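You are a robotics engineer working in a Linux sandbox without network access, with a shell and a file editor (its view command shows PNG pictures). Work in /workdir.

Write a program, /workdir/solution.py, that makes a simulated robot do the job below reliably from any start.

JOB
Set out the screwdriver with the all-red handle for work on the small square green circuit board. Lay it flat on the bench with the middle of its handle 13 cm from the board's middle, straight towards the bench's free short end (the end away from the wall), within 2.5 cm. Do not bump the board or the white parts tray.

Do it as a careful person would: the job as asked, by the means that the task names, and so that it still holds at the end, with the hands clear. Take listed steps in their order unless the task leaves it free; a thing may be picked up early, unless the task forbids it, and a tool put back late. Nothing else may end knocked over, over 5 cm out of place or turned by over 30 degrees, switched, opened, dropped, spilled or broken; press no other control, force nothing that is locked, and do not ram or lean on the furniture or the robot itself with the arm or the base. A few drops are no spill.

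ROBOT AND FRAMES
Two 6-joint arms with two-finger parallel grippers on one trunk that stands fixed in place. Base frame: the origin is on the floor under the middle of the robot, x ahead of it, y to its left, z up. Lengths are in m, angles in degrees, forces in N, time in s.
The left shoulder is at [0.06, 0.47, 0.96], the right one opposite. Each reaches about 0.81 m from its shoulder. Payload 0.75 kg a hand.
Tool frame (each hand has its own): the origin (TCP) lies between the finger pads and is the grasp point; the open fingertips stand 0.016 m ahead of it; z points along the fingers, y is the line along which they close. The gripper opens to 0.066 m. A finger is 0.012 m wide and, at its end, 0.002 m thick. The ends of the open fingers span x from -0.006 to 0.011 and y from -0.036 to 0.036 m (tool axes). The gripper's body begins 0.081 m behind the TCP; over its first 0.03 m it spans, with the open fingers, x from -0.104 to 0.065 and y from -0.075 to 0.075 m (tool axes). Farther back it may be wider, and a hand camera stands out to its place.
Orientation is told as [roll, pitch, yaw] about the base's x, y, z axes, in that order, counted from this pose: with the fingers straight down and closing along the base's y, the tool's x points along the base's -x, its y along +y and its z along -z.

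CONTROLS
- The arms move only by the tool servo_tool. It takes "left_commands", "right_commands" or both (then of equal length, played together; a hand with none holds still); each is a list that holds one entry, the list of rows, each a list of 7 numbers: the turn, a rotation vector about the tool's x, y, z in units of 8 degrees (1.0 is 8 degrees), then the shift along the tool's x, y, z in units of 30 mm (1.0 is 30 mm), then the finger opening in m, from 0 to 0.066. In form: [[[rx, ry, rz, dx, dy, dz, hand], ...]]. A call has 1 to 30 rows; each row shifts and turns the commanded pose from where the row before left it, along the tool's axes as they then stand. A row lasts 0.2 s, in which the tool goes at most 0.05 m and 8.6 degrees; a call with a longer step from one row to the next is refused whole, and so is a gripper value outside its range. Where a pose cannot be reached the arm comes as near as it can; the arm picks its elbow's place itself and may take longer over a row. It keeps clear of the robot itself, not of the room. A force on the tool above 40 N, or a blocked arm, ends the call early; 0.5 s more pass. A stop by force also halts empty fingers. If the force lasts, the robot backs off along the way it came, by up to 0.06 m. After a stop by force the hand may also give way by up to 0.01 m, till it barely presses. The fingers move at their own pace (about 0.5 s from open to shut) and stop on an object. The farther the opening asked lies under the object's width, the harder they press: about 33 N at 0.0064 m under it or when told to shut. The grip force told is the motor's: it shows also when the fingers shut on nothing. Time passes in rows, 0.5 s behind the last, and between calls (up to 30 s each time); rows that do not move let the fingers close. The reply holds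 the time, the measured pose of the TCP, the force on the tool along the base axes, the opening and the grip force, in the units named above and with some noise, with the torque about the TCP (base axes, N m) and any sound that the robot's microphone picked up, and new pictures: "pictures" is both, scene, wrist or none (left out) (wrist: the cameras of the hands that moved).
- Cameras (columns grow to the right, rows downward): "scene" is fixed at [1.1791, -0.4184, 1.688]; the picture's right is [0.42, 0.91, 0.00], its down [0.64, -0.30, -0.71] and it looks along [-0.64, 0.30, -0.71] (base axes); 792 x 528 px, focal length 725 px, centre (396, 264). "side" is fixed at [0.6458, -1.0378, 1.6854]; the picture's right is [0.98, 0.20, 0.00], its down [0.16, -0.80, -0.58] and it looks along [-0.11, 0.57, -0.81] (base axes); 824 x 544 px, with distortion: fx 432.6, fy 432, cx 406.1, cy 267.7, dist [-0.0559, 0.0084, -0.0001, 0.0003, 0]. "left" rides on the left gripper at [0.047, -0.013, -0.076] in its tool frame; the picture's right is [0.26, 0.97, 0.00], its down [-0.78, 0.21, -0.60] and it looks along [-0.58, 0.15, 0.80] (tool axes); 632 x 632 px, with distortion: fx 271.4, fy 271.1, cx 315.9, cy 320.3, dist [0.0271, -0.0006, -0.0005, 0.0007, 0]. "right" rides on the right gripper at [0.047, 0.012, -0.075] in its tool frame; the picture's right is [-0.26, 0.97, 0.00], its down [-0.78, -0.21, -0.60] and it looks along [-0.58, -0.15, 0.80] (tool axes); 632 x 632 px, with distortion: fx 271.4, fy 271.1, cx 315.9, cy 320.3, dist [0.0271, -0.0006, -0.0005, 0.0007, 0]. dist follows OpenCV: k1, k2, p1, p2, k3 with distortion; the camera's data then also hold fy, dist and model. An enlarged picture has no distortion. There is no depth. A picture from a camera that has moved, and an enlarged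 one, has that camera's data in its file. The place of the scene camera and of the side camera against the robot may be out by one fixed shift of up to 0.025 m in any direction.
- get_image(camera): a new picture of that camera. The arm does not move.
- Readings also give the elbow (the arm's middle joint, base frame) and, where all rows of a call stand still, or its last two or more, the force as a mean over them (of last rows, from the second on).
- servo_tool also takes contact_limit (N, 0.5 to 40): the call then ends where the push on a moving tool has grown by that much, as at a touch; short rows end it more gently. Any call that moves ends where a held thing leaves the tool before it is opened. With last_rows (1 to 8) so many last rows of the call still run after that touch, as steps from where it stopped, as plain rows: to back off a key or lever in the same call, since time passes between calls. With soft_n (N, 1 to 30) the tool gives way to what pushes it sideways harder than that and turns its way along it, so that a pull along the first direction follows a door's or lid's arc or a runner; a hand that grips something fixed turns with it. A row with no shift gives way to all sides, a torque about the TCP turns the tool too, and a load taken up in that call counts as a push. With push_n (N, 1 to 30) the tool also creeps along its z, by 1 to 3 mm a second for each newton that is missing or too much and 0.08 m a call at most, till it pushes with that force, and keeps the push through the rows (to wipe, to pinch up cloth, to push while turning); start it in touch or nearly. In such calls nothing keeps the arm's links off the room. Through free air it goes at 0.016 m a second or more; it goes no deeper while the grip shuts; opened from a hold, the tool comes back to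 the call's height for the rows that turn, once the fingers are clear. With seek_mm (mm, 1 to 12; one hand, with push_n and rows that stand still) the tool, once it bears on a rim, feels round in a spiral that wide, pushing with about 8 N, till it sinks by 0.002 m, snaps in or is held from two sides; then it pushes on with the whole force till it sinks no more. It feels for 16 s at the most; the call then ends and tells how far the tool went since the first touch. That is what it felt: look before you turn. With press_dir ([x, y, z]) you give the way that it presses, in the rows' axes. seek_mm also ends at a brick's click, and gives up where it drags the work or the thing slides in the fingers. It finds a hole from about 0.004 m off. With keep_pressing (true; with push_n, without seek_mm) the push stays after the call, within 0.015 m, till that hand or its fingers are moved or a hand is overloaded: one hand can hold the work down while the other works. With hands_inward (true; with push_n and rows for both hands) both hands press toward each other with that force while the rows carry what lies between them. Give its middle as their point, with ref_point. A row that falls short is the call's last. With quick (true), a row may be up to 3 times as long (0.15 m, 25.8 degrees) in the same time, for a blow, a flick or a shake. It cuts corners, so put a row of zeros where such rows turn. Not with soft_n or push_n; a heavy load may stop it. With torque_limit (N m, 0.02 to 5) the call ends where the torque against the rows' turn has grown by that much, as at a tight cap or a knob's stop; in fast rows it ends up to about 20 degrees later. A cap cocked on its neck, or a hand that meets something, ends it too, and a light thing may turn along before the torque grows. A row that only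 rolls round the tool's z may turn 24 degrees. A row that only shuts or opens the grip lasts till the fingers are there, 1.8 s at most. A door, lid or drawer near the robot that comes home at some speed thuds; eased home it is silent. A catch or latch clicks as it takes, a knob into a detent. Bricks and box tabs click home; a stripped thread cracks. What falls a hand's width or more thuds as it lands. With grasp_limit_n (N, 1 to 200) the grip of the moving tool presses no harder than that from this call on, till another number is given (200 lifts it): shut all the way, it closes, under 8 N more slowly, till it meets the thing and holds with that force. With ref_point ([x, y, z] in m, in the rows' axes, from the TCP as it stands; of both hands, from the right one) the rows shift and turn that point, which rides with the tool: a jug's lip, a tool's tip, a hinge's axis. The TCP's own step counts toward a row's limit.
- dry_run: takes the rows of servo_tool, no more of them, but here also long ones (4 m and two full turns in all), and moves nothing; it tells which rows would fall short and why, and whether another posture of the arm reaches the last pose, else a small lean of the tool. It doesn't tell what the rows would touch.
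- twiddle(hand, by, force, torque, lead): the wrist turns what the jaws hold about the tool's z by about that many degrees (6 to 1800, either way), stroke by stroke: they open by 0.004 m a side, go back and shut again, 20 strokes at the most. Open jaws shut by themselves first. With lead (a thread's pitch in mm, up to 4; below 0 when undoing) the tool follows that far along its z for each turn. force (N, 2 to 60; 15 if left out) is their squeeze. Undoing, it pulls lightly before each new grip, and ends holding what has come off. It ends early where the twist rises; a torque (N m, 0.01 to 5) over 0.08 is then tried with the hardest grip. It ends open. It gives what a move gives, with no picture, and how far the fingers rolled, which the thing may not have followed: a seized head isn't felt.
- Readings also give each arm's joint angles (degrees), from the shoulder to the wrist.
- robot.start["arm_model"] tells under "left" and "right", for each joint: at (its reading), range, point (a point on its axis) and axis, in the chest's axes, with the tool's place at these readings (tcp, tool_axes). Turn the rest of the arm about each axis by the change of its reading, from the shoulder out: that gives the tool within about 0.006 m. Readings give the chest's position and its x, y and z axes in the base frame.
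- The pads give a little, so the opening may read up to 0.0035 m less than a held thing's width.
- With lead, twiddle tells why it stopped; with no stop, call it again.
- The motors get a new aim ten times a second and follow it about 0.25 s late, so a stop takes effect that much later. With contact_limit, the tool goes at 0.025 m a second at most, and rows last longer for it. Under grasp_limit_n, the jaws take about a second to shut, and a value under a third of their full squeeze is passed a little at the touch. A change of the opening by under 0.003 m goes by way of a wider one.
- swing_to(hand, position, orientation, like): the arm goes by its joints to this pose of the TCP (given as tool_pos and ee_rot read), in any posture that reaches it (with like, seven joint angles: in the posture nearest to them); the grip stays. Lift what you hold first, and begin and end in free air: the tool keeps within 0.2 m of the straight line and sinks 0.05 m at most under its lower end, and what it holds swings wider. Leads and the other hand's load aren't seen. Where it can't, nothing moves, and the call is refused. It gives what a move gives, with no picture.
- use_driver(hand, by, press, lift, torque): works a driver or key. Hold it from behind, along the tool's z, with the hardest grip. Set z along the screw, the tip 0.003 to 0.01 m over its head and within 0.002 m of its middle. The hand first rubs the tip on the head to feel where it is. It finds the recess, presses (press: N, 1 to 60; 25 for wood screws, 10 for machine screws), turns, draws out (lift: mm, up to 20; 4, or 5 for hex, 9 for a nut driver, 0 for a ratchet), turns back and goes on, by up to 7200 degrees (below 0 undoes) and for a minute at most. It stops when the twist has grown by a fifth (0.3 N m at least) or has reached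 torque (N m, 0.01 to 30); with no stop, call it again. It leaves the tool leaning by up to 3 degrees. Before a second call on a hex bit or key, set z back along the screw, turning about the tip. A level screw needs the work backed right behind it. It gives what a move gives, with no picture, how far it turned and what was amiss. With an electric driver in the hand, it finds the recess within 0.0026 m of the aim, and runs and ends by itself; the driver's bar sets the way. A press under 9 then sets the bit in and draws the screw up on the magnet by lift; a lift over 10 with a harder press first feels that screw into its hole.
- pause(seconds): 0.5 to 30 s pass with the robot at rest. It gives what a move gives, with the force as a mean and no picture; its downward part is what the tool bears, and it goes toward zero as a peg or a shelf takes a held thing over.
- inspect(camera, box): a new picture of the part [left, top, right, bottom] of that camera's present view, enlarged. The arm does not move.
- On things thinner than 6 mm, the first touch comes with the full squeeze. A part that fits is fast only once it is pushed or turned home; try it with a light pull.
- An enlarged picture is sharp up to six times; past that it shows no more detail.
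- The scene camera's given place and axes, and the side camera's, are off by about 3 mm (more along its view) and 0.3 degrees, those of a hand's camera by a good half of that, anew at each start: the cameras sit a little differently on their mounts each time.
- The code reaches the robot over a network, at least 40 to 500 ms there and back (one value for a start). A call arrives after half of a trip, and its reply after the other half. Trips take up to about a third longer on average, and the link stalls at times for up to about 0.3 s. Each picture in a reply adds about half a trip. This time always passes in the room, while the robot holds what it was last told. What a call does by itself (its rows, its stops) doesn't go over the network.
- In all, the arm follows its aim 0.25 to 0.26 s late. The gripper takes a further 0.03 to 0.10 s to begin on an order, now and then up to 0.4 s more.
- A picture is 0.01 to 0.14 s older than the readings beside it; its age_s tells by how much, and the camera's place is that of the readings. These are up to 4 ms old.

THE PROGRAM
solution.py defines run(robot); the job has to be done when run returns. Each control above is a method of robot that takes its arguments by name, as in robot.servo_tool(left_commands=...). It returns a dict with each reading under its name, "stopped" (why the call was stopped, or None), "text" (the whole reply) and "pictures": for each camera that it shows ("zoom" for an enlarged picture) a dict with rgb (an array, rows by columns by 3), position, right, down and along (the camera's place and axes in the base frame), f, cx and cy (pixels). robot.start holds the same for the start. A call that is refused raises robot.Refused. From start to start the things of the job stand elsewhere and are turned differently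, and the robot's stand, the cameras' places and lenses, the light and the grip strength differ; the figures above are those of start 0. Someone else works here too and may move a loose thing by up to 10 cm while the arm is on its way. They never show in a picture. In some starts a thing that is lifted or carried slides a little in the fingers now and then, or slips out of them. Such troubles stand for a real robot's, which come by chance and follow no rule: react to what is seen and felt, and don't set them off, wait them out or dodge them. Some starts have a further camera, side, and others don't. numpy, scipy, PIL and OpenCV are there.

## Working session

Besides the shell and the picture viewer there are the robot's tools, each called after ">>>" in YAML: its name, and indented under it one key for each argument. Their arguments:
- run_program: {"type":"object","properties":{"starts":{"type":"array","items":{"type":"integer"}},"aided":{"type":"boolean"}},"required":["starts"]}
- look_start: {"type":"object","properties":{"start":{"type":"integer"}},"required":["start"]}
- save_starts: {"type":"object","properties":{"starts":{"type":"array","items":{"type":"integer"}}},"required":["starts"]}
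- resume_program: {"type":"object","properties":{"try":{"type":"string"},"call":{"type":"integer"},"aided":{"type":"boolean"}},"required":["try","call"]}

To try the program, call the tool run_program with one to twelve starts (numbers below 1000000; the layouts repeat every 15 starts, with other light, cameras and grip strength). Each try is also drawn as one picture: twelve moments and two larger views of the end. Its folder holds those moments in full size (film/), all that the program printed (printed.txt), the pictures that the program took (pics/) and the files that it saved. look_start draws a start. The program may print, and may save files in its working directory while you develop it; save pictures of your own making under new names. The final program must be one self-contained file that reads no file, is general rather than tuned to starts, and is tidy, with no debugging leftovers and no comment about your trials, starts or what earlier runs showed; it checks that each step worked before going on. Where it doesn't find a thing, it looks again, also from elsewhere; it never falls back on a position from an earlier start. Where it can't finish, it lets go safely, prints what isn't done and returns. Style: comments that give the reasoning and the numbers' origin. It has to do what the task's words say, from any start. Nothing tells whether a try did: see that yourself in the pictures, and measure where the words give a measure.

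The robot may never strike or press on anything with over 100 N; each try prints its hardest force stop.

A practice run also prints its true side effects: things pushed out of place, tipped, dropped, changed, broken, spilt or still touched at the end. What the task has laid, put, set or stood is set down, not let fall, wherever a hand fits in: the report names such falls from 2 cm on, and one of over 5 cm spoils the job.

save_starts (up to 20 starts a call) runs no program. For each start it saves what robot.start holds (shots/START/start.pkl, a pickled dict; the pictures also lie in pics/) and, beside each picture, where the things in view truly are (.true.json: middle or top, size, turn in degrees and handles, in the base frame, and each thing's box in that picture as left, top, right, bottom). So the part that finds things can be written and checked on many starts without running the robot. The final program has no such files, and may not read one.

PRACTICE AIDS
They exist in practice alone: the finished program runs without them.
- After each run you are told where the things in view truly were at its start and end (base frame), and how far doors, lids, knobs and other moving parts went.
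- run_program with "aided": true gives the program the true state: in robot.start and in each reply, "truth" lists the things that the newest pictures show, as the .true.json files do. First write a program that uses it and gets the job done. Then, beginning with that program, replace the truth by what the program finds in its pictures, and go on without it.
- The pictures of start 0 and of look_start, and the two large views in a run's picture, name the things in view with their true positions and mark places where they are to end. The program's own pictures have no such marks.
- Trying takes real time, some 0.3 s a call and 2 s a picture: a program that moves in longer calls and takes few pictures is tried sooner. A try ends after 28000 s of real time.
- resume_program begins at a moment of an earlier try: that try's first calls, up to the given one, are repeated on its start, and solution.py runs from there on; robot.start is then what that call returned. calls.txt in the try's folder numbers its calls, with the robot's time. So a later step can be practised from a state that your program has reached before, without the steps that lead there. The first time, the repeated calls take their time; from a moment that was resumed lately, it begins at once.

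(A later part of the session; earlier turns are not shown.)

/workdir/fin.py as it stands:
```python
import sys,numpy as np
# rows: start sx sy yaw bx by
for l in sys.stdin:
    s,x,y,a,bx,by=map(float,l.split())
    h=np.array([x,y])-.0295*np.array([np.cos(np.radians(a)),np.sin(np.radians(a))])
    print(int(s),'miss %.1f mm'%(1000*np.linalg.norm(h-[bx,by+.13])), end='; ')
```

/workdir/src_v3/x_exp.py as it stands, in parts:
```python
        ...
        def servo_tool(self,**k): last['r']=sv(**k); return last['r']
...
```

>>> run_program:
  starts: [600000,610006,620012,630003,640009,650015,660006,670012,680003,690009,700015,710006]
  aided: false

```text
start 600000: the program ran to its end; ended at 122 s after 52 calls; force stops 0; side effects: none; picture: runs/023_start600000/film.png
truly, at the start (base frame, m): red screwdriver middle [0.586, 0.08, 0.792], turned -180.0 degrees; bare bench edge top [0.425, -0.33, 0.78], turned 90.0 degrees; power board middle [0.396, -0.219, 0.784], turned 90.0 degrees; white parts tray middle [0.728, -0.045, 0.797], turned 179.0 degrees; orange left-turning propeller middle [0.626, -0.15, 0.783], turned -171.0 degrees; orange right-turning propeller middle [0.611, -0.292, 0.783], turned -134.0 degrees
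truly, at the end (base frame, m): red screwdriver middle [0.371, -0.079, 0.792], turned 141.0 degrees; bare bench edge top [0.425, -0.33, 0.78], turned 90.0 degrees; power board middle [0.396, -0.219, 0.784], turned 90.0 degrees; white parts tray middle [0.728, -0.045, 0.797], turned 179.0 degrees
truly, parts that move: beeper switch turns from -16 (shut) to 16 (open) degrees: -16 at the start, -16 to -16 on the way, -16 at the end; transmitter model wheel turns from 0 (shut) to 360 (open) degrees: -0 at the start, -0 to -0 on the way, -0 at the end
Setback: the screwdriver is no longer in front of the fingers.
Done: the handle's middle lies 8 mm from the goal.

start 610006: the program ran to its end; ended at 191 s after 87 calls; force stops 0; side effects: none; picture: runs/023_start610006/film.png
truly, at the start (base frame, m): red screwdriver middle [0.643, -0.146, 0.792], turned -180.0 degrees; bare bench edge top [0.425, -0.43, 0.78], turned 90.0 degrees; power board middle [0.385, -0.178, 0.784], turned 90.0 degrees; white parts tray middle [0.715, -0.082, 0.797], turned -81.0 degrees; orange left-turning propeller middle [0.626, -0.25, 0.783], turned -171.0 degrees; orange right-turning propeller middle [0.611, -0.392, 0.783], turned -134.0 degrees
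truly, at the end (base frame, m): red screwdriver middle [0.361, -0.028, 0.792], turned 139.0 degrees; bare bench edge top [0.425, -0.43, 0.78], turned 90.0 degrees; power board middle [0.385, -0.178, 0.784], turned 90.0 degrees; white parts tray middle [0.715, -0.082, 0.797], turned -81.0 degrees
truly, parts that move: beeper switch turns from -16 (shut) to 16 (open) degrees: -16 at the start, -16 to -16 on the way, -16 at the end; transmitter model wheel turns from 0 (shut) to 360 (open) degrees: -0 at the start, -0 to -0 on the way, -0 at the end; pitch stick turns from 0 (shut) to 24 (open) degrees: -0.1 at the start, -0.1 to -0.1 on the way, -0.1 at the end; roll stick turns from 0 (shut) to 22 (open) degrees: -0 at the start, -0 to -0 on the way, -0 at the end; transmitter select key slides from 0 (shut) to 1 (open) mm: -0 at the start, -0 to -0 on the way, -0 at the end; arm switch turns from -16 (shut) to 16 (open) degrees: -16 at the start, -16 to -16 on the way, -16 at the end; transmitter back key slides from 0 (shut) to 1 (open) mm: -0 at the start, -0 to -0 on the way, -0 at the end; transmitter cal key slides from 0 (shut) to 1 (open) mm: -0 at the start, -0 to -0 on the way, -0 at the end
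Setback: the screwdriver is no longer in front of the fingers.
Setback: stopped in row 24 (right hand): the held thing left the tool; the commanded pose is now the measured one.
Done: the handle's middle lies 1 mm from the goal.

start 620012: the program ran to its end; ended at 70 s after 40 calls; force stops 0; side effects: none; picture: runs/023_start620012/film.png
truly, at the start (base frame, m): red screwdriver middle [0.638, 0.11, 0.792], turned -180.0 degrees; bare bench edge top [0.475, -0.28, 0.78], turned 90.0 degrees; power board middle [0.466, -0.226, 0.784], turned 90.0 degrees; white parts tray middle [0.78, 0.019, 0.797], turned 6.0 degrees; orange right-turning propeller middle [0.661, -0.242, 0.783], turned -134.0 degrees; orange left-turning propeller middle [0.676, -0.1, 0.783], turned -171.0 degrees; capacitor middle [0.671, -0.351, 0.79], turned -170.0 degrees; spare battery connector middle [0.713, -0.353, 0.784], turned 131.0 degrees
truly, at the end (base frame, m): red screwdriver middle [0.444, -0.077, 0.792], turned 139.0 degrees; bare bench edge top [0.475, -0.28, 0.78], turned 90.0 degrees; power board middle [0.466, -0.226, 0.784], turned 90.0 degrees; white parts tray middle [0.78, 0.019, 0.797], turned 6.0 degrees
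truly, parts that move: beeper switch turns from -16 (shut) to 16 (open) degrees: -16 at the start, -16 to -16 on the way, -16 at the end; transmitter model wheel turns from 0 (shut) to 360 (open) degrees: -0 at the start, -0 to -0 on the way, -0 at the end; arm switch turns from -16 (shut) to 16 (open) degrees: -16 at the start, -16 to -16 on the way, -16 at the end
Done: the handle's middle lies 1 mm from the goal.

start 630003: the program ran to its end; ended at 104 s after 51 calls; force stops 0; side effects: none; picture: runs/023_start630003/film.png
truly, at the start (base frame, m): red screwdriver middle [0.585, 0.114, 0.792], turned -180.0 degrees; bare bench edge top [0.425, -0.28, 0.78], turned 90.0 degrees; power board middle [0.375, -0.145, 0.784], turned 90.0 degrees; white parts tray middle [0.707, 0.017, 0.797], turned 70.0 degrees; orange left-turning propeller middle [0.626, -0.1, 0.783], turned -171.0 degrees
truly, at the end (base frame, m): red screwdriver middle [0.348, 0.006, 0.792], turned 126.0 degrees; bare bench edge top [0.425, -0.28, 0.78], turned 90.0 degrees; power board middle [0.375, -0.145, 0.784], turned 90.0 degrees; white parts tray middle [0.707, 0.017, 0.797], turned 70.0 degrees
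truly, parts that move: transmitter model wheel turns from 0 (shut) to 360 (open) degrees: -0 at the start, -0 to -0 on the way, -0 at the end; pitch stick turns from 0 (shut) to 24 (open) degrees: -0.1 at the start, -0.1 to -0.1 on the way, -0.1 at the end; roll stick turns from 0 (shut) to 22 (open) degrees: -0 at the start, -0 to -0 on the way, -0 at the end
Setback: the screwdriver is no longer in front of the fingers.
Done: the handle's middle lies 9 mm from the goal.

start 640009: the program ran to its end; ended at 72 s after 41 calls; force stops 0; side effects: none; picture: runs/023_start640009/film.png
truly, at the start (base frame, m): red screwdriver middle [0.567, 0.099, 0.792], turned -180.0 degrees; bare bench edge top [0.425, -0.33, 0.78], turned 90.0 degrees; power board middle [0.422, -0.111, 0.784], turned 90.0 degrees; white parts tray middle [0.669, -0.016, 0.797], turned 105.0 degrees; orange left-turning propeller middle [0.626, -0.15, 0.783], turned -171.0 degrees; orange right-turning propeller middle [0.611, -0.292, 0.783], turned -134.0 degrees
truly, at the end (base frame, m): red screwdriver middle [0.391, 0.014, 0.792], turned -174.0 degrees; bare bench edge top [0.425, -0.33, 0.78], turned 90.0 degrees; power board middle [0.422, -0.111, 0.784], turned 90.0 degrees; white parts tray middle [0.669, -0.016, 0.797], turned 105.0 degrees
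truly, parts that move: beeper switch turns from -16 (shut) to 16 (open) degrees: -16 at the start, -16 to -16 on the way, -16 at the end
Done: the handle's middle lies 2 mm from the goal.

start 650015: the program ran to its end; ended at 82 s after 43 calls; force stops 0; side effects: none; picture: runs/023_start650015/film.png
truly, at the start (base frame, m): red screwdriver middle [0.551, -0.032, 0.792], turned -180.0 degrees; bare bench edge top [0.425, -0.38, 0.78], turned 90.0 degrees; power board middle [0.41, -0.323, 0.784], turned 90.0 degrees; white parts tray middle [0.708, -0.041, 0.797], turned -57.0 degrees; orange left-turning propeller middle [0.626, -0.2, 0.783], turned -171.0 degrees; orange right-turning propeller middle [0.611, -0.342, 0.783], turned -134.0 degrees; capacitor middle [0.621, -0.451, 0.79], turned -170.0 degrees
truly, at the end (base frame, m): red screwdriver middle [0.382, -0.189, 0.792], turned -178.0 degrees; bare bench edge top [0.425, -0.38, 0.78], turned 90.0 degrees; power board middle [0.41, -0.323, 0.784], turned 90.0 degrees; white parts tray middle [0.708, -0.041, 0.797], turned -57.0 degrees
truly, parts that move: beeper switch turns from -16 (shut) to 16 (open) degrees: -16 at the start, -16 to -16 on the way, -16 at the end; transmitter model wheel turns from 0 (shut) to 360 (open) degrees: -0 at the start, -0 to -0 on the way, -0 at the end; pitch stick turns from 0 (shut) to 24 (open) degrees: -0.1 at the start, -0.1 to -0.1 on the way, -0.1 at the end; roll stick turns from 0 (shut) to 22 (open) degrees: -0 at the start, -0 to -0 on the way, -0 at the end; transmitter select key slides from 0 (shut) to 1 (open) mm: -0 at the start, -0 to -0 on the way, -0 at the end; arm switch turns from -16 (shut) to 16 (open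) degrees: -16 at the start, -16 to -16 on the way, -16 at the end
Done: the handle's middle lies 8 mm from the goal.

start 660006: the program ran to its end; ended at 211 s after 113 calls; force stops 0; side effects: none; picture: runs/023_start660006/film.png
truly, at the start (base frame, m): red screwdriver middle [0.554, 0.154, 0.792], turned -180.0 degrees; bare bench edge top [0.425, -0.28, 0.78], turned 90.0 degrees; power board middle [0.417, -0.216, 0.784], turned 90.0 degrees; white parts tray middle [0.728, 0.042, 0.797], turned -9.0 degrees; orange right-turning propeller middle [0.611, -0.242, 0.783], turned -134.0 degrees; orange left-turning propeller middle [0.626, -0.1, 0.783], turned -171.0 degrees; capacitor middle [0.621, -0.351, 0.79], turned -170.0 degrees; green left-turning propeller middle [0.715, -0.192, 0.783], turned 152.0 degrees; spare battery connector middle [0.663, -0.353, 0.784], turned 131.0 degrees; purple battery plug middle [0.689, -0.351, 0.784], turned 96.0 degrees; purple standoff middle [0.705, -0.354, 0.783], turned 90.0 degrees; battery lead middle [0.676, -0.411, 0.79]; battery lead middle [0.683, -0.411, 0.79]; beeper switch middle [0.818, -0.064, 0.854], turned to -16.0 degrees (shut -16.0, open 16.0); arm switch middle [0.824, -0.18, 0.854], turned to -16.0 degrees (shut -16.0, open 16.0)
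truly, at the end (base frame, m): red screwdriver middle [0.397, -0.064, 0.792], turned 131.0 degrees; bare bench edge top [0.425, -0.28, 0.78], turned 90.0 degrees; power board middle [0.417, -0.216, 0.784], turned 90.0 degrees; white parts tray middle [0.728, 0.042, 0.797], turned -9.0 degrees
truly, parts that move: beeper switch turns from -16 (shut) to 16 (open) degrees: -16 at the start, -16 to -16 on the way, -16 at the end; arm switch turns from -16 (shut) to 16 (open) degrees: -16 at the start, -16 to -16 on the way, -16 at the end; transmitter model wheel turns from 0 (shut) to 360 (open) degrees: -0 at the start, -0 to -0 on the way, -0 at the end; pitch stick turns from 0 (shut) to 24 (open) degrees: -0.1 at the start, -0.1 to -0.1 on the way, -0.1 at the end; roll stick turns from 0 (shut) to 22 (open) degrees: -0 at the start, -0 to -0 on the way, -0 at the end
Setback: stopped in row 9 (left hand): the held thing left the tool; the commanded pose is now the measured one.
Setback: stopped in row 6 (left hand): the held thing left the tool; the commanded pose is now the measured one.
Setback: the screwdriver has slipped out of the fingers.
Setback: stopped in row 1 (left hand): the held thing left the tool; the commanded pose is now the measured one.
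Done: the handle's middle lies 2 mm from the goal.

start 670012: the program ran to its end; ended at 263 s after 140 calls; force stops 0; side effects: none; picture: runs/023_start670012/film.png
truly, at the start (base frame, m): red screwdriver middle [0.602, 0.075, 0.792], turned -180.0 degrees; bare bench edge top [0.475, -0.38, 0.78], turned 90.0 degrees; power board middle [0.442, -0.227, 0.784], turned 90.0 degrees; white parts tray middle [0.769, -0.016, 0.797], turned -8.0 degrees; orange left-turning propeller middle [0.676, -0.2, 0.783], turned -171.0 degrees; orange right-turning propeller middle [0.661, -0.342, 0.783], turned -134.0 degrees
truly, at the end (base frame, m): red screwdriver middle [0.42, -0.079, 0.792], turned 133.0 degrees; bare bench edge top [0.475, -0.38, 0.78], turned 90.0 degrees; power board middle [0.442, -0.227, 0.784], turned 90.0 degrees; white parts tray middle [0.769, -0.016, 0.797], turned -8.0 degrees
truly, parts that move: beeper switch turns from -16 (shut) to 16 (open) degrees: -16 at the start, -16 to -16 on the way, -16 at the end
Setback: the screwdriver is no longer in front of the fingers.
Setback: the screwdriver has slipped out of the fingers.
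Setback: stopped in row 1 (left hand): the held thing left the tool; the commanded pose is now the measured one.
Setback: stopped in row 10 (left hand): the held thing left the tool; the commanded pose is now the measured one.
Done: the handle's middle lies 6 mm from the goal.

start 680003: the program ran to its end; ended at 165 s after 84 calls; force stops 0; side effects: none; picture: runs/023_start680003/film.png
truly, at the start (base frame, m): red screwdriver middle [0.61, 0.074, 0.792], turned -180.0 degrees; bare bench edge top [0.475, -0.33, 0.78], turned 90.0 degrees; power board middle [0.489, -0.124, 0.784], turned 90.0 degrees; white parts tray middle [0.786, -0.001, 0.797], turned 180.0 degrees; orange left-turning propeller middle [0.676, -0.15, 0.783], turned -171.0 degrees
truly, at the end (base frame, m): red screwdriver middle [0.455, 0.009, 0.792], turned 171.0 degrees; bare bench edge top [0.475, -0.33, 0.78], turned 90.0 degrees; power board middle [0.489, -0.124, 0.784], turned 90.0 degrees; white parts tray middle [0.786, -0.001, 0.797], turned 180.0 degrees
truly, parts that move: beeper switch turns from -16 (shut) to 16 (open) degrees: -16 at the start, -16 to -16 on the way, -16 at the end; transmitter model wheel turns from 0 (shut) to 360 (open) degrees: -0 at the start, -0 to -0 on the way, -0 at the end; pitch stick turns from 0 (shut) to 24 (open) degrees: -0.1 at the start, -0.1 to -0.1 on the way, -0.1 at the end; roll stick turns from 0 (shut) to 22 (open) degrees: -0 at the start, -0 to -0 on the way, -0 at the end
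Setback: stopped in row 1 (left hand): the held thing left the tool; the commanded pose is now the measured one.
Setback: the screwdriver has slipped out of the fingers.
Setback: stopped in row 2 (left hand): the held thing left the tool; the commanded pose is now the measured one.
Done: the handle's middle lies 3 mm from the goal.

start 690009: the program ran to its end; ended at 94 s after 47 calls; force stops 0; side effects: none; picture: runs/023_start690009/film.png
truly, at the start (base frame, m): red screwdriver middle [0.582, -0.039, 0.792], turned -180.0 degrees; bare bench edge top [0.425, -0.38, 0.78], turned 90.0 degrees; power board middle [0.431, -0.098, 0.784], turned 90.0 degrees; white parts tray middle [0.694, 0.038, 0.797], turned 174.0 degrees
truly, at the end (base frame, m): red screwdriver middle [0.402, 0.035, 0.792], turned 177.0 degrees; bare bench edge top [0.425, -0.38, 0.78], turned 90.0 degrees; power board middle [0.431, -0.098, 0.784], turned 90.0 degrees; white parts tray middle [0.694, 0.038, 0.797], turned 174.0 degrees
truly, parts that move: transmitter model wheel turns from 0 (shut) to 360 (open) degrees: -0 at the start, -0 to -0 on the way, -0 at the end; roll stick turns from 0 (shut) to 22 (open) degrees: -0 at the start, -0 to -0 on the way, -0 at the end; beeper switch turns from -16 (shut) to 16 (open) degrees: -16 at the start, -16 to -16 on the way, -16 at the end
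Done: the handle's middle lies 3 mm from the goal.

start 700015: the program ran to its end; ended at 85 s after 42 calls; force stops 0; side effects: none; picture: runs/023_start700015/film.png
truly, at the start (base frame, m): red screwdriver middle [0.639, 0.111, 0.792], turned -180.0 degrees; bare bench edge top [0.425, -0.23, 0.78], turned 90.0 degrees; power board middle [0.398, -0.176, 0.784], turned 90.0 degrees; white parts tray middle [0.776, 0.074, 0.797], turned 92.0 degrees; orange right-turning propeller middle [0.611, -0.192, 0.783], turned -134.0 degrees; orange left-turning propeller middle [0.626, -0.05, 0.783], turned -171.0 degrees; capacitor middle [0.621, -0.301, 0.79], turned -170.0 degrees
truly, at the end (base frame, m): red screwdriver middle [0.369, -0.038, 0.792], turned 154.0 degrees; bare bench edge top [0.425, -0.23, 0.78], turned 90.0 degrees; power board middle [0.398, -0.176, 0.784], turned 90.0 degrees; white parts tray middle [0.776, 0.074, 0.797], turned 92.0 degrees
truly, parts that move: beeper switch turns from -16 (shut) to 16 (open) degrees: -16 at the start, -16 to -16 on the way, -16 at the end; transmitter model wheel turns from 0 (shut) to 360 (open) degrees: -0 at the start, -0 to -0 on the way, -0 at the end; pitch stick turns from 0 (shut) to 24 (open) degrees: -0.1 at the start, -0.1 to -0.1 on the way, -0.1 at the end; roll stick turns from 0 (shut) to 22 (open) degrees: -0 at the start, -0 to -0 on the way, -0 at the end; transmitter select key slides from 0 (shut) to 1 (open) mm: -0 at the start, -0 to -0 on the way, -0 at the end; arm switch turns from -16 (shut) to 16 (open) degrees: -16 at the start, -16 to -16 on the way, -16 at the end
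Done: the handle's middle lies 4 mm from the goal.

start 710006: the program ran to its end; ended at 83 s after 41 calls; force stops 0; side effects: none; picture: runs/023_start710006/film.png
truly, at the start (base frame, m): red screwdriver middle [0.553, -0.037, 0.792], turned -180.0 degrees; bare bench edge top [0.425, -0.33, 0.78], turned 90.0 degrees; power board middle [0.412, -0.093, 0.784], turned 90.0 degrees; white parts tray middle [0.676, 0.048, 0.797], turned -40.0 degrees
truly, at the end (base frame, m): red screwdriver middle [0.379, 0.04, 0.792], turned -177.0 degrees; bare bench edge top [0.425, -0.33, 0.78], turned 90.0 degrees; power board middle [0.412, -0.093, 0.784], turned 90.0 degrees; white parts tray middle [0.676, 0.048, 0.797], turned -40.0 degrees
truly, parts that move: beeper switch turns from -16 (shut) to 16 (open) degrees: -16 at the start, -16 to -16 on the way, -16 at the end; transmitter model wheel turns from 0 (shut) to 360 (open) degrees: -0 at the start, -0 to -0 on the way, -0 at the end; pitch stick turns from 0 (shut) to 24 (open) degrees: -0.1 at the start, -0.1 to -0.1 on the way, -0.1 at the end; roll stick turns from 0 (shut) to 22 (open) degrees: -0 at the start, -0 to -0 on the way, -0 at the end; transmitter select key slides from 0 (shut) to 1 (open) mm: -0 at the start, -0 to -0 on the way, -0 at the end; arm switch turns from -16 (shut) to 16 (open) degrees: -16 at the start, -16 to -16 on the way, -16 at the end; transmitter back key slides from 0 (shut) to 1 (open) mm: -0 at the start, -0 to -0 on the way, -0 at the end
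Done: the handle's middle lies 5 mm from the goal.
```

```bash
cd /workdir; python fin.py <<'E'
600000 .371 -.079 141 .396 -.219
610006 .361 -.028 139 .385 -.178
620012 .444 -.077 139 .466 -.226
630003 .348 .006 126 .375 -.145
640009 .391 .014 -174 .422 -.111
650015 .382 -.189 -178 .41 -.323
660006 .397 -.064 131 .417 -.216
670012 .42 -.079 133 .442 -.227
680003 .455 .009 171 .489 -.124
690009 .402 .035 177 .431 -.098
700015 .369 -.038 154 .398 -.176
710006 .379 .04 -177 .412 -.093
E
echo; cp solution.py final_solution.py; md5sum solution.py; sed -n 14,30p runs/021_start2023/calls.txt | tr '\n' ';'; echo; sed -n 10,26p runs/023_start680003/calls.txt| tr '\n' ';'; echo; sed -n 18,40p runs/023_start670012/calls.txt| tr '\n' ';'
cat > solution.py <<'E'
import numpy as np
from scipy.spatial.transform import Rotation
def run(robot):
    def say(tag, r):
        t=[(x['centre'],x['yaw'],x['tilt']) for x in r.get('truth') or [] if x['name']=='red screwdriver']
        print(tag, r['t'], r['left_tool_pos'], r['left_gripper_width'], r['left_finger_force'], r.get('stopped'), t)
    say('start', robot.start)
    R=Rotation.from_euler('xyz',robot.start['left_ee_rot'],degrees=True).as_matrix()@np.diag([-1.,1,-1])
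    say('hold', robot.servo_tool(left_commands=[[[0,0,0,0,0,0,0.]]*10],pictures='wrist'))
    d=(np.array([0,0,.006])@R/.03).tolist()
    for k in range(6): say('lift', robot.servo_tool(left_commands=[[[0,0,0,*d,0.]]],pictures='wrist'))
E
```

```text
600000 miss 8.8 mm; 610006 miss 1.9 mm; 620012 miss 0.4 mm; 630003 miss 10.1 mm; 640009 miss 2.5 mm; 650015 miss 5.2 mm; 660006 miss 0.7 mm; 670012 miss 4.0 mm; 680003 miss 5.1 mm; 690009 miss 1.5 mm; 700015 miss 5.5 mm; 710006 miss 5.8 mm; 
8ac97ee9abb8b70eef6f8a3be44c1836  solution.py
14 34.4 s servo_tool;15 34.7 s get_image;16 37.1 s servo_tool;17 37.4 s get_image;18 39.6 s servo_tool;19 41.4 s servo_tool;20 43.5 s servo_tool;21 44.5 s servo_tool;22 47.3 s servo_tool;23 52.1 s servo_tool;24 55.0 s servo_tool;25 57.4 s servo_tool;26 61.5 s servo_tool;27 61.8 s get_image;28 62.6 s inspect;29 65.7 s inspect;30 67.4 s inspect;
10 26.8 s servo_tool;11 28.3 s servo_tool;12 28.5 s get_image;13 31.4 s servo_tool;14 31.6 s get_image;15 34.1 s servo_tool;16 34.3 s get_image;17 36.3 s servo_tool;18 38.0 s servo_tool;19 39.9 s servo_tool;20 40.8 s servo_tool;21 43.5 s servo_tool;22 48.0 s servo_tool;23 49.9 s servo_tool;24 50.1 s get_image;25 50.9 s inspect;26 54.4 s inspect;
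18 36.8 s get_image;19 37.7 s inspect;20 42.4 s inspect;21 51.3 s servo_tool;22 52.9 s servo_tool;23 53.1 s get_image;24 54.1 s inspect;25 54.5 s get_image;26 57.9 s servo_tool;27 59.8 s servo_tool;28 59.9 s get_image;29 64.3 s servo_tool;30 68.4 s servo_tool;31 70.0 s servo_tool;32 70.2 s get_image;33 70.9 s inspect;34 73.8 s inspect;35 75.4 s inspect;36 77.4 s inspect;37 79.4 s inspect;38 81.1 s inspect;39 82.3 s inspect;40 83.6 s inspect;
```

>>> resume_program:
  try: "021_start2023"
  call: 19
  aided: true

```text
start 2023: the program ran to its end; ended at 51 s after 7 calls; force stops 0; side effects: red driver is still touched; picture: runs/024_start2023/film.png
truly, at the start (base frame, m): red screwdriver middle [0.583, 0.055, 0.792], turned -180.0 degrees; bare bench edge top [0.475, -0.38, 0.78], turned 90.0 degrees; power board middle [0.5, -0.157, 0.784], turned 90.0 degrees; white parts tray middle [0.732, -0.041, 0.797], turned 83.0 degrees; orange left-turning propeller middle [0.676, -0.2, 0.783], turned -171.0 degrees
truly, at the end (base frame, m): red screwdriver middle [0.58, 0.058, 0.793], turned -179.0 degrees; bare bench edge top [0.475, -0.38, 0.78], turned 90.0 degrees; power board middle [0.5, -0.157, 0.784], turned 90.0 degrees; white parts tray middle [0.732, -0.041, 0.797], turned 83.0 degrees; steel tweezers middle [0.872, 0.079, 0.782], turned 96.0 degrees; orange left-turning propeller middle [0.676, -0.2, 0.783], turned -171.0 degrees; 250 mm cable tie middle [0.957, 0.006, 0.783], turned 6.0 degrees; 200 mm cable tie middle [0.956, 0.019, 0.784], turned 9.0 degrees; grey shrink tube middle [0.936, 0.023, 0.784], turned 11.0 degrees; 250 mm cable tie middle [0.959, -0.006, 0.783], turned 6.0 degrees; 250 mm cable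 tie middle [0.958, -0.018, 0.783], turned 6.0 degrees; striped hex driver middle [0.931, 0.084, 0.787], turned -172.0 degrees; 200 mm cable tie middle [0.961, -0.009, 0.784], turned 6.0 degrees; 200 mm cable tie middle [0.959, -0.022, 0.784], turned 6.0 degrees; 250 mm cable tie middle [0.96, -0.03, 0.783], turned 6.0 degrees; 250 mm cable tie middle [0.969, 0.002, 0.783], turned 6.0 degrees
truly, parts that move: beeper switch turns from -16 (shut) to 16 (open) degrees: -16 at the start, -16 to -16 on the way, -16 at the end
start 40.5 [0.6083, 0.0557, 0.8045] 0.0249 23.6 None [([0.584, 0.056, 0.792], 180.0, 1)]
hold 43.3 [0.6086, 0.0558, 0.8045] 0.0249 23.1 None [([0.584, 0.056, 0.792], -180.0, 1)]
lift 44.5 [0.6086, 0.0558, 0.8044] 0.0249 22.9 None [([0.584, 0.056, 0.792], 180.0, 1)]
lift 45.8 [0.608, 0.0561, 0.8048] 0.0249 23.1 None [([0.583, 0.057, 0.792], 180.0, 2)]
lift 47.0 [0.6069, 0.0573, 0.8047] 0.0251 22.8 None [([0.582, 0.058, 0.792], 180.0, 2)]
lift 48.2 [0.6058, 0.0583, 0.8049] 0.0251 23.1 None [([0.581, 0.059, 0.792], 180.0, 3)]
lift 49.4 [0.605, 0.0591, 0.8069] 0.0251 23.1 None [([0.58, 0.06, 0.794], -180.0, 3)]
lift 50.6 [0.6055, 0.0589, 0.8145] 0.0255 0.0 None [([0.58, 0.059, 0.793], -179.0, 18)]
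```

>>> resume_program:
  try: "023_start680003"
  call: 18
  aided: true

```text
start 680003: the program ran to its end; ended at 46 s after 7 calls; force stops 0; side effects: red driver is still touched; picture: runs/025_start680003/film.png
truly, at the start (base frame, m): red screwdriver middle [0.61, 0.074, 0.792], turned -180.0 degrees; bare bench edge top [0.475, -0.33, 0.78], turned 90.0 degrees; power board middle [0.489, -0.124, 0.784], turned 90.0 degrees; white parts tray middle [0.786, -0.001, 0.797], turned 180.0 degrees; orange left-turning propeller middle [0.676, -0.15, 0.783], turned -171.0 degrees
truly, at the end (base frame, m): red screwdriver middle [0.609, 0.073, 0.8], turned 170.0 degrees; bare bench edge top [0.475, -0.33, 0.78], turned 90.0 degrees; power board middle [0.489, -0.124, 0.784], turned 90.0 degrees; white parts tray middle [0.786, -0.001, 0.797], turned 180.0 degrees; orange left-turning propeller middle [0.676, -0.15, 0.783], turned -171.0 degrees; steel tweezers middle [0.872, 0.129, 0.782], turned 96.0 degrees; beeper switch middle [0.868, -0.114, 0.854], turned to -16.0 degrees (shut -16.0, open 16.0); 250 mm cable tie middle [0.957, 0.056, 0.783], turned 6.0 degrees; 200 mm cable tie middle [0.956, 0.069, 0.784], turned 9.0 degrees; grey shrink tube middle [0.936, 0.073, 0.784], turned 11.0 degrees; 250 mm cable tie middle [0.959, 0.044, 0.783], turned 6.0 degrees; 250 mm cable tie middle [0.958, 0.032, 0.783], turned 6.0 degrees; rubber battery pad middle [0.93, -0.006, 0.781], turned 90.0 degrees; 250 mm cable tie middle [0.96, 0.02, 0.783], turned 6.0 degrees; 200 mm cable tie middle [0.959, 0.028, 0.784], turned 6.0 degrees; 200 mm cable tie middle [0.961, 0.041, 0.784], turned 6.0 degrees
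truly, parts that move: beeper switch turns from -16 (shut) to 16 (open) degrees: -16 at the start, -16 to -16 on the way, -16 at the end; transmitter model wheel turns from 0 (shut) to 360 (open) degrees: -0 at the start, -0 to -0 on the way, -0 at the end; pitch stick turns from 0 (shut) to 24 (open) degrees: -0.1 at the start, -0.1 to -0.1 on the way, -0.1 at the end; roll stick turns from 0 (shut) to 22 (open) degrees: -0 at the start, -0 to -0 on the way, -0 at the end
start 37.5 [0.5766, 0.0867, 0.8003] 0.0026 33.3 None [([0.611, 0.068, 0.792], 169.0, 7)]
hold 40.2 [0.5769, 0.0865, 0.8004] 0.0026 33.5 None [([0.611, 0.068, 0.792], 170.0, 7)]
lift 41.2 [0.5768, 0.0868, 0.8004] 0.0026 32.7 None [([0.611, 0.068, 0.792], 169.0, 7)]
lift 42.3 [0.5761, 0.0874, 0.8] 0.0027 32.8 None [([0.61, 0.069, 0.792], 169.0, 5)]
lift 43.3 [0.5758, 0.0883, 0.8002] 0.0027 32.5 None [([0.61, 0.07, 0.792], 169.0, 4)]
lift 44.3 [0.5747, 0.0893, 0.8005] 0.0027 33.3 None [([0.609, 0.071, 0.792], 170.0, 4)]
lift 45.3 [0.574, 0.0896, 0.8043] 0.0027 33.5 None [([0.609, 0.072, 0.796], 170.0, 4)]
lift 46.3 [0.5738, 0.09, 0.8087] 0.0027 32.4 None [([0.609, 0.073, 0.8], 170.0, 4)]
```

```bash
cd /workdir; cp final_solution.py solution.py; md5sum solution.py lib.py runs/023_start600000/solution.py; python -c "print([s%15 for s in (720012,730018,740009,801001,812347,823456,834563,845671,856784,867891,878903,889017)])"
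```

```text
8ac97ee9abb8b70eef6f8a3be44c1836  solution.py
8ac97ee9abb8b70eef6f8a3be44c1836  lib.py
8ac97ee9abb8b70eef6f8a3be44c1836  runs/023_start600000/solution.py
[12, 13, 14, 1, 7, 1, 8, 1, 14, 6, 8, 12]
```

>>> run_program:
  starts: [720012,730018,740009,801001,812347,823456,834563,845671,856784,867891,878903,889017]
  aided: false

```text
start 720012: the program ran to its end; ended at 100 s after 41 calls; force stops 0; side effects: none; picture: runs/026_start720012/film.png
truly, at the start (base frame, m): red screwdriver middle [0.646, 0.157, 0.792], turned -180.0 degrees; bare bench edge top [0.425, -0.13, 0.78], turned 90.0 degrees; power board middle [0.421, -0.052, 0.784], turned 90.0 degrees; white parts tray middle [0.719, 0.297, 0.797], turned -162.0 degrees; orange right-turning propeller middle [0.611, -0.092, 0.783], turned -134.0 degrees; capacitor middle [0.621, -0.201, 0.79], turned -170.0 degrees; orange left-turning propeller middle [0.626, 0.05, 0.783], turned -171.0 degrees; spare battery connector middle [0.663, -0.203, 0.784], turned 131.0 degrees
truly, at the end (base frame, m): red screwdriver middle [0.389, 0.078, 0.792], turned -177.0 degrees; bare bench edge top [0.425, -0.13, 0.78], turned 90.0 degrees; power board middle [0.421, -0.052, 0.784], turned 90.0 degrees; white parts tray middle [0.719, 0.297, 0.797], turned -162.0 degrees
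truly, parts that move: beeper switch turns from -16 (shut) to 16 (open) degrees: -16 at the start, -16 to -16 on the way, -16 at the end; transmitter model wheel turns from 0 (shut) to 360 (open) degrees: -0 at the start, -0 to -0 on the way, -0 at the end; pitch stick turns from 0 (shut) to 24 (open) degrees: -0.1 at the start, -0.1 to -0.1 on the way, -0.1 at the end; roll stick turns from 0 (shut) to 22 (open) degrees: -0 at the start, -0 to -0 on the way, -0 at the end; transmitter select key slides from 0 (shut) to 1 (open) mm: -0 at the start, -0 to -0 on the way, -0 at the end; transmitter back key slides from 0 (shut) to 1 (open) mm: -0 at the start, -0 to -0 on the way, -0 at the end; arm switch turns from -16 (shut) to 16 (open) degrees: -16 at the start, -16 to -16 on the way, -16 at the end
Done: the handle's middle lies 3 mm from the goal.

start 730018: the program ran to its end; ended at 91 s after 41 calls; force stops 0; side effects: none; picture: runs/026_start730018/film.png
truly, at the start (base frame, m): red screwdriver middle [0.583, 0.055, 0.792], turned -180.0 degrees; bare bench edge top [0.475, -0.38, 0.78], turned 90.0 degrees; power board middle [0.5, -0.157, 0.784], turned 90.0 degrees; white parts tray middle [0.732, -0.041, 0.797], turned 83.0 degrees
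truly, at the end (base frame, m): red screwdriver middle [0.469, -0.027, 0.792], turned 172.0 degrees; bare bench edge top [0.475, -0.38, 0.78], turned 90.0 degrees; power board middle [0.5, -0.157, 0.784], turned 90.0 degrees; white parts tray middle [0.732, -0.041, 0.797], turned 83.0 degrees
truly, parts that move: beeper switch turns from -16 (shut) to 16 (open) degrees: -16 at the start, -16 to -16 on the way, -16 at the end; transmitter model wheel turns from 0 (shut) to 360 (open) degrees: -0 at the start, -0 to -0 on the way, -0 at the end; pitch stick turns from 0 (shut) to 24 (open) degrees: -0.1 at the start, -0.1 to -0.1 on the way, -0.1 at the end; roll stick turns from 0 (shut) to 22 (open) degrees: -0 at the start, -0 to -0 on the way, -0 at the end
Done: the handle's middle lies 4 mm from the goal.

start 740009: the program ran to its end; ended at 125 s after 57 calls; force stops 0; side effects: none; picture: runs/026_start740009/film.png
truly, at the start (base frame, m): red screwdriver middle [0.536, 0.018, 0.792], turned -180.0 degrees; bare bench edge top [0.425, -0.33, 0.78], turned 90.0 degrees; power board middle [0.391, -0.18, 0.784], turned 90.0 degrees; white parts tray middle [0.7, 0.002, 0.797], turned -74.0 degrees; orange left-turning propeller middle [0.626, -0.15, 0.783], turned -171.0 degrees; orange right-turning propeller middle [0.611, -0.292, 0.783], turned -134.0 degrees; capacitor middle [0.621, -0.401, 0.79], turned -170.0 degrees; green left-turning propeller middle [0.715, -0.242, 0.783], turned 152.0 degrees; spare battery connector middle [0.663, -0.403, 0.784], turned 131.0 degrees; purple battery plug middle [0.689, -0.401, 0.784], turned 96.0 degrees
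truly, at the end (base frame, m): red screwdriver middle [0.372, -0.033, 0.792], turned 143.0 degrees; bare bench edge top [0.425, -0.33, 0.78], turned 90.0 degrees; power board middle [0.391, -0.18, 0.784], turned 90.0 degrees; white parts tray middle [0.7, 0.002, 0.797], turned -74.0 degrees
truly, parts that move: beeper switch turns from -16 (shut) to 16 (open) degrees: -16 at the start, -16 to -16 on the way, -16 at the end; transmitter model wheel turns from 0 (shut) to 360 (open) degrees: -0 at the start, -0 to -0 on the way, -0 at the end; pitch stick turns from 0 (shut) to 24 (open) degrees: -0.1 at the start, -0.1 to -0.1 on the way, -0.1 at the end; roll stick turns from 0 (shut) to 22 (open) degrees: -0 at the start, -0 to -0 on the way, -0 at the end; transmitter select key slides from 0 (shut) to 1 (open) mm: -0 at the start, -0 to -0 on the way, -0 at the end
Setback: the screwdriver is no longer in front of the fingers.
Done: the handle's middle lies 7 mm from the goal.

start 801001: the program ran to its end; ended at 132 s after 67 calls; force stops 0; side effects: none; picture: runs/026_start801001/film.png
truly, at the start (base frame, m): red screwdriver middle [0.643, -0.146, 0.792], turned -180.0 degrees; bare bench edge top [0.425, -0.43, 0.78], turned 90.0 degrees; power board middle [0.385, -0.178, 0.784], turned 90.0 degrees; white parts tray middle [0.715, -0.082, 0.797], turned -81.0 degrees; orange left-turning propeller middle [0.626, -0.25, 0.783], turned -171.0 degrees; orange right-turning propeller middle [0.611, -0.392, 0.783], turned -134.0 degrees; capacitor middle [0.621, -0.501, 0.79], turned -170.0 degrees; green left-turning propeller middle [0.715, -0.342, 0.783], turned 152.0 degrees; spare battery connector middle [0.663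, -0.503, 0.784], turned 131.0 degrees; purple battery plug middle [0.689, -0.501, 0.784], turned 96.0 degrees; beeper switch middle [0.818, -0.214, 0.854], turned to -16.0 degrees (shut -16.0, open 16.0)
truly, at the end (base frame, m): red screwdriver middle [0.362, -0.025, 0.792], turned 139.0 degrees; bare bench edge top [0.425, -0.43, 0.78], turned 90.0 degrees; power board middle [0.385, -0.178, 0.784], turned 90.0 degrees; white parts tray middle [0.715, -0.082, 0.797], turned -81.0 degrees
truly, parts that move: beeper switch turns from -16 (shut) to 16 (open) degrees: -16 at the start, -16 to -16 on the way, -16 at the end; transmitter model wheel turns from 0 (shut) to 360 (open) degrees: -0 at the start, -0 to -0 on the way, -0 at the end; pitch stick turns from 0 (shut) to 24 (open) degrees: -0.1 at the start, -0.1 to -0.1 on the way, -0.1 at the end; roll stick turns from 0 (shut) to 22 (open) degrees: -0 at the start, -0 to -0 on the way, -0 at the end; transmitter select key slides from 0 (shut) to 1 (open) mm: -0 at the start, -0 to -0 on the way, -0 at the end; arm switch turns from -16 (shut) to 16 (open) degrees: -16 at the start, -16 to -16 on the way, -16 at the end; transmitter back key slides from 0 (shut) to 1 (open) mm: -0 at the start, -0 to -0 on the way, -0 at the end
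Setback: stopped in row 20 (right hand): the held thing left the tool; the commanded pose is now the measured one.
Done: the handle's middle lies 3 mm from the goal.

start 812347: the program ran to its end; ended at 80 s after 42 calls; force stops 0; side effects: none; picture: runs/026_start812347/film.png
truly, at the start (base frame, m): red screwdriver middle [0.602, 0.075, 0.792], turned -180.0 degrees; bare bench edge top [0.475, -0.38, 0.78], turned 90.0 degrees; power board middle [0.442, -0.227, 0.784], turned 90.0 degrees; white parts tray middle [0.769, -0.016, 0.797], turned -8.0 degrees; orange left-turning propeller middle [0.676, -0.2, 0.783], turned -171.0 degrees
truly, at the end (base frame, m): red screwdriver middle [0.413, -0.086, 0.792], turned 152.0 degrees; bare bench edge top [0.475, -0.38, 0.78], turned 90.0 degrees; power board middle [0.442, -0.227, 0.784], turned 90.0 degrees; white parts tray middle [0.769, -0.016, 0.797], turned -8.0 degrees
truly, parts that move: beeper switch turns from -16 (shut) to 16 (open) degrees: -16 at the start, -16 to -16 on the way, -16 at the end
Done: the handle's middle lies 2 mm from the goal.

start 823456: the program ran to its end; ended at 150 s after 68 calls; force stops 0; side effects: none; picture: runs/026_start823456/film.png
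truly, at the start (base frame, m): red screwdriver middle [0.644, -0.146, 0.792], turned -180.0 degrees; bare bench edge top [0.425, -0.43, 0.78], turned 90.0 degrees; power board middle [0.385, -0.178, 0.784], turned 90.0 degrees; white parts tray middle [0.715, -0.082, 0.797], turned -81.0 degrees; orange left-turning propeller middle [0.626, -0.25, 0.783], turned -171.0 degrees; orange right-turning propeller middle [0.611, -0.392, 0.783], turned -134.0 degrees
truly, at the end (base frame, m): red screwdriver middle [0.404, -0.082, 0.792], turned -65.0 degrees; bare bench edge top [0.425, -0.43, 0.78], turned 90.0 degrees; power board middle [0.385, -0.178, 0.784], turned 90.0 degrees; white parts tray middle [0.715, -0.082, 0.797], turned -81.0 degrees
truly, parts that move: beeper switch turns from -16 (shut) to 16 (open) degrees: -16 at the start, -16 to -16 on the way, -16 at the end; transmitter model wheel turns from 0 (shut) to 360 (open) degrees: -0 at the start, -0 to -0 on the way, -0 at the end; pitch stick turns from 0 (shut) to 24 (open) degrees: -0.1 at the start, -0.1 to -0.1 on the way, -0.1 at the end; roll stick turns from 0 (shut) to 22 (open) degrees: -0 at the start, -0 to -0 on the way, -0 at the end; transmitter select key slides from 0 (shut) to 1 (open) mm: -0 at the start, -0 to -0 on the way, -0 at the end; arm switch turns from -16 (shut) to 16 (open) degrees: -16 at the start, -16 to -16 on the way, -16 at the end; transmitter back key slides from 0 (shut) to 1 (open) mm: -0 at the start, -0 to -0 on the way, -0 at the end; transmitter cal key slides from 0 (shut) to 1 (open) mm: -0 at the start, -0 to -0 on the way, -0 at the end
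Setback: the screwdriver is no longer in front of the fingers.
Done: the handle's middle lies 8 mm from the goal.

start 834563: the program ran to its end; ended at 78 s after 41 calls; force stops 0; side effects: none; picture: runs/026_start834563/film.png
truly, at the start (base frame, m): red screwdriver middle [0.61, 0.074, 0.792], turned -180.0 degrees; bare bench edge top [0.475, -0.33, 0.78], turned 90.0 degrees; power board middle [0.489, -0.124, 0.784], turned 90.0 degrees; white parts tray middle [0.786, -0.001, 0.797], turned 180.0 degrees
truly, at the end (base frame, m): red screwdriver middle [0.456, 0.003, 0.792], turned -178.0 degrees; bare bench edge top [0.475, -0.33, 0.78], turned 90.0 degrees; power board middle [0.489, -0.124, 0.784], turned 90.0 degrees; white parts tray middle [0.786, -0.001, 0.797], turned 180.0 degrees
truly, parts that move: beeper switch turns from -16 (shut) to 16 (open) degrees: -16 at the start, -16 to -16 on the way, -16 at the end; transmitter model wheel turns from 0 (shut) to 360 (open) degrees: -0 at the start, -0 to -0 on the way, -0 at the end; pitch stick turns from 0 (shut) to 24 (open) degrees: -0.1 at the start, -0.1 to -0.1 on the way, -0.1 at the end; roll stick turns from 0 (shut) to 22 (open) degrees: -0 at the start, -0 to -0 on the way, -0 at the end
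Done: the handle's middle lies 2 mm from the goal.

start 845671: the program ran to its end; ended at 81 s after 40 calls; force stops 0; side effects: none; picture: runs/026_start845671/film.png
truly, at the start (base frame, m): red screwdriver middle [0.643, -0.146, 0.792], turned -180.0 degrees; bare bench edge top [0.425, -0.43, 0.78], turned 90.0 degrees; power board middle [0.385, -0.178, 0.784], turned 90.0 degrees; white parts tray middle [0.715, -0.082, 0.797], turned -81.0 degrees; orange left-turning propeller middle [0.626, -0.25, 0.783], turned -171.0 degrees; orange right-turning propeller middle [0.611, -0.392, 0.783], turned -134.0 degrees; capacitor middle [0.621, -0.501, 0.79], turned -170.0 degrees; green left-turning propeller middle [0.715, -0.342, 0.783], turned 152.0 degrees; spare battery connector middle [0.663, -0.503, 0.784], turned 131.0 degrees; purple battery plug middle [0.689, -0.501, 0.784], turned 96.0 degrees
truly, at the end (base frame, m): red screwdriver middle [0.361, -0.028, 0.792], turned 139.0 degrees; bare bench edge top [0.425, -0.43, 0.78], turned 90.0 degrees; power board middle [0.385, -0.178, 0.784], turned 90.0 degrees; white parts tray middle [0.715, -0.082, 0.797], turned -81.0 degrees
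truly, parts that move: beeper switch turns from -16 (shut) to 16 (open) degrees: -16 at the start, -16 to -16 on the way, -16 at the end; transmitter model wheel turns from 0 (shut) to 360 (open) degrees: -0 at the start, -0 to -0 on the way, -0 at the end; pitch stick turns from 0 (shut) to 24 (open) degrees: -0.1 at the start, -0.1 to -0.1 on the way, -0.1 at the end; roll stick turns from 0 (shut) to 22 (open) degrees: -0 at the start, -0 to -0 on the way, -0 at the end; transmitter select key slides from 0 (shut) to 1 (open) mm: -0 at the start, -0 to -0 on the way, -0 at the end; arm switch turns from -16 (shut) to 16 (open) degrees: -16 at the start, -16 to -16 on the way, -16 at the end; transmitter back key slides from 0 (shut) to 1 (open) mm: -0 at the start, -0 to -0 on the way, -0 at the end; transmitter cal key slides from 0 (shut) to 1 (open) mm: -0 at the start, -0 to -0 on the way, -0 at the end
Done: the handle's middle lies 1 mm from the goal.

start 856784: the program ran to its end; ended at 99 s after 53 calls; force stops 0; side effects: none; picture: runs/026_start856784/film.png
truly, at the start (base frame, m): red screwdriver middle [0.536, 0.018, 0.792], turned -180.0 degrees; bare bench edge top [0.425, -0.33, 0.78], turned 90.0 degrees; power board middle [0.391, -0.18, 0.784], turned 90.0 degrees; white parts tray middle [0.7, 0.002, 0.797], turned -74.0 degrees; orange left-turning propeller middle [0.626, -0.15, 0.783], turned -171.0 degrees; orange right-turning propeller middle [0.611, -0.292, 0.783], turned -134.0 degrees
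truly, at the end (base frame, m): red screwdriver middle [0.363, -0.068, 0.792], turned -136.0 degrees; bare bench edge top [0.425, -0.33, 0.78], turned 90.0 degrees; power board middle [0.391, -0.18, 0.784], turned 90.0 degrees; white parts tray middle [0.7, 0.002, 0.797], turned -74.0 degrees
truly, parts that move: beeper switch turns from -16 (shut) to 16 (open) degrees: -16 at the start, -16 to -16 on the way, -16 at the end; transmitter model wheel turns from 0 (shut) to 360 (open) degrees: -0 at the start, -0 to -0 on the way, -0 at the end; pitch stick turns from 0 (shut) to 24 (open) degrees: -0.1 at the start, -0.1 to -0.1 on the way, -0.1 at the end; roll stick turns from 0 (shut) to 22 (open) degrees: -0 at the start, -0 to -0 on the way, -0 at the end; transmitter select key slides from 0 (shut) to 1 (open) mm: -0 at the start, -0 to -0 on the way, -0 at the end; arm switch turns from -16 (shut) to 16 (open) degrees: -16 at the start, -16 to -16 on the way, -16 at the end; transmitter back key slides from 0 (shut) to 1 (open) mm: -0 at the start, -0 to -0 on the way, -0 at the end
Setback: the screwdriver is no longer in front of the fingers.
Done: the handle's middle lies 6 mm from the goal.

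start 867891: the program ran to its end; ended at 76 s after 38 calls; force stops 0; side effects: none; picture: runs/026_start867891/film.png
truly, at the start (base frame, m): red screwdriver middle [0.554, 0.154, 0.792], turned -180.0 degrees; bare bench edge top [0.425, -0.28, 0.78], turned 90.0 degrees; power board middle [0.417, -0.216, 0.784], turned 90.0 degrees; white parts tray middle [0.728, 0.042, 0.797], turned -9.0 degrees; orange left-turning propeller middle [0.626, -0.1, 0.783], turned -171.0 degrees; orange right-turning propeller middle [0.611, -0.242, 0.783], turned -134.0 degrees; capacitor middle [0.621, -0.351, 0.79], turned -170.0 degrees; green left-turning propeller middle [0.715, -0.192, 0.783], turned 152.0 degrees
truly, at the end (base frame, m): red screwdriver middle [0.398, -0.065, 0.792], turned 131.0 degrees; bare bench edge top [0.425, -0.28, 0.78], turned 90.0 degrees; power board middle [0.417, -0.216, 0.784], turned 90.0 degrees; white parts tray middle [0.728, 0.042, 0.797], turned -9.0 degrees
truly, parts that move: beeper switch turns from -16 (shut) to 16 (open) degrees: -16 at the start, -16 to -16 on the way, -16 at the end; transmitter model wheel turns from 0 (shut) to 360 (open) degrees: -0 at the start, -0 to -0 on the way, -0 at the end; arm switch turns from -16 (shut) to 16 (open) degrees: -16 at the start, -16 to -16 on the way, -16 at the end
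Done: the handle's middle lies 3 mm from the goal.

start 878903: the program ran to its end; ended at 79 s after 41 calls; force stops 0; side effects: none; picture: runs/026_start878903/film.png
truly, at the start (base frame, m): red screwdriver middle [0.61, 0.074, 0.792], turned -180.0 degrees; bare bench edge top [0.475, -0.33, 0.78], turned 90.0 degrees; power board middle [0.489, -0.124, 0.784], turned 90.0 degrees; white parts tray middle [0.786, -0.001, 0.797], turned 180.0 degrees; orange left-turning propeller middle [0.676, -0.15, 0.783], turned -171.0 degrees; orange right-turning propeller middle [0.661, -0.292, 0.783], turned -134.0 degrees
truly, at the end (base frame, m): red screwdriver middle [0.457, 0.0, 0.792], turned -178.0 degrees; bare bench edge top [0.475, -0.33, 0.78], turned 90.0 degrees; power board middle [0.489, -0.124, 0.784], turned 90.0 degrees; white parts tray middle [0.786, -0.001, 0.797], turned 180.0 degrees
truly, parts that move: beeper switch turns from -16 (shut) to 16 (open) degrees: -16 at the start, -16 to -16 on the way, -16 at the end; transmitter model wheel turns from 0 (shut) to 360 (open) degrees: -0 at the start, -0 to -0 on the way, -0 at the end; pitch stick turns from 0 (shut) to 24 (open) degrees: -0.1 at the start, -0.1 to -0.1 on the way, -0.1 at the end; roll stick turns from 0 (shut) to 22 (open) degrees: -0 at the start, -0 to -0 on the way, -0 at the end
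Done: the handle's middle lies 4 mm from the goal.

start 889017: the program ran to its end; ended at 242 s after 130 calls; force stops 0; side effects: none; picture: runs/026_start889017/film.png
truly, at the start (base frame, m): red screwdriver middle [0.646, 0.157, 0.792], turned -180.0 degrees; bare bench edge top [0.425, -0.13, 0.78], turned 90.0 degrees; power board middle [0.421, -0.052, 0.784], turned 90.0 degrees; white parts tray middle [0.719, 0.297, 0.797], turned -162.0 degrees; orange right-turning propeller middle [0.611, -0.092, 0.783], turned -134.0 degrees; orange left-turning propeller middle [0.626, 0.05, 0.783], turned -171.0 degrees; capacitor middle [0.621, -0.201, 0.79], turned -170.0 degrees
truly, at the end (base frame, m): red screwdriver middle [0.388, 0.083, 0.792], turned -179.0 degrees; bare bench edge top [0.425, -0.13, 0.78], turned 90.0 degrees; power board middle [0.421, -0.052, 0.784], turned 90.0 degrees; white parts tray middle [0.719, 0.297, 0.797], turned -162.0 degrees
truly, parts that move: beeper switch turns from -16 (shut) to 16 (open) degrees: -16 at the start, -16 to -16 on the way, -16 at the end; transmitter model wheel turns from 0 (shut) to 360 (open) degrees: -0 at the start, -0 to -0 on the way, -0 at the end; pitch stick turns from 0 (shut) to 24 (open) degrees: -0.1 at the start, -0.1 to -0.1 on the way, -0.1 at the end; roll stick turns from 0 (shut) to 22 (open) degrees: -0 at the start, -0 to -0 on the way, -0 at the end; transmitter select key slides from 0 (shut) to 1 (open) mm: -0 at the start, -0 to -0 on the way, -0 at the end; transmitter back key slides from 0 (shut) to 1 (open) mm: -0 at the start, -0 to -0 on the way, -0 at the end; arm switch turns from -16 (shut) to 16 (open) degrees: -16 at the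 start, -16 to -16 on the way, -16 at the end; transmitter cal key slides from 0 (shut) to 1 (open) mm: -0 at the start, -0 to -0 on the way, -0 at the end
Setback: the screwdriver is no longer in front of the fingers.
Setback: stopped in row 12 (left hand): the held thing left the tool; the commanded pose is now the measured one.
Setback: stopped in row 6 (left hand): the held thing left the tool; the commanded pose is now the measured one.
Setback: stopped in row 2 (left hand): the held thing left the tool; the commanded pose is now the measured one.
Done: the handle's middle lies 7 mm from the goal.
```

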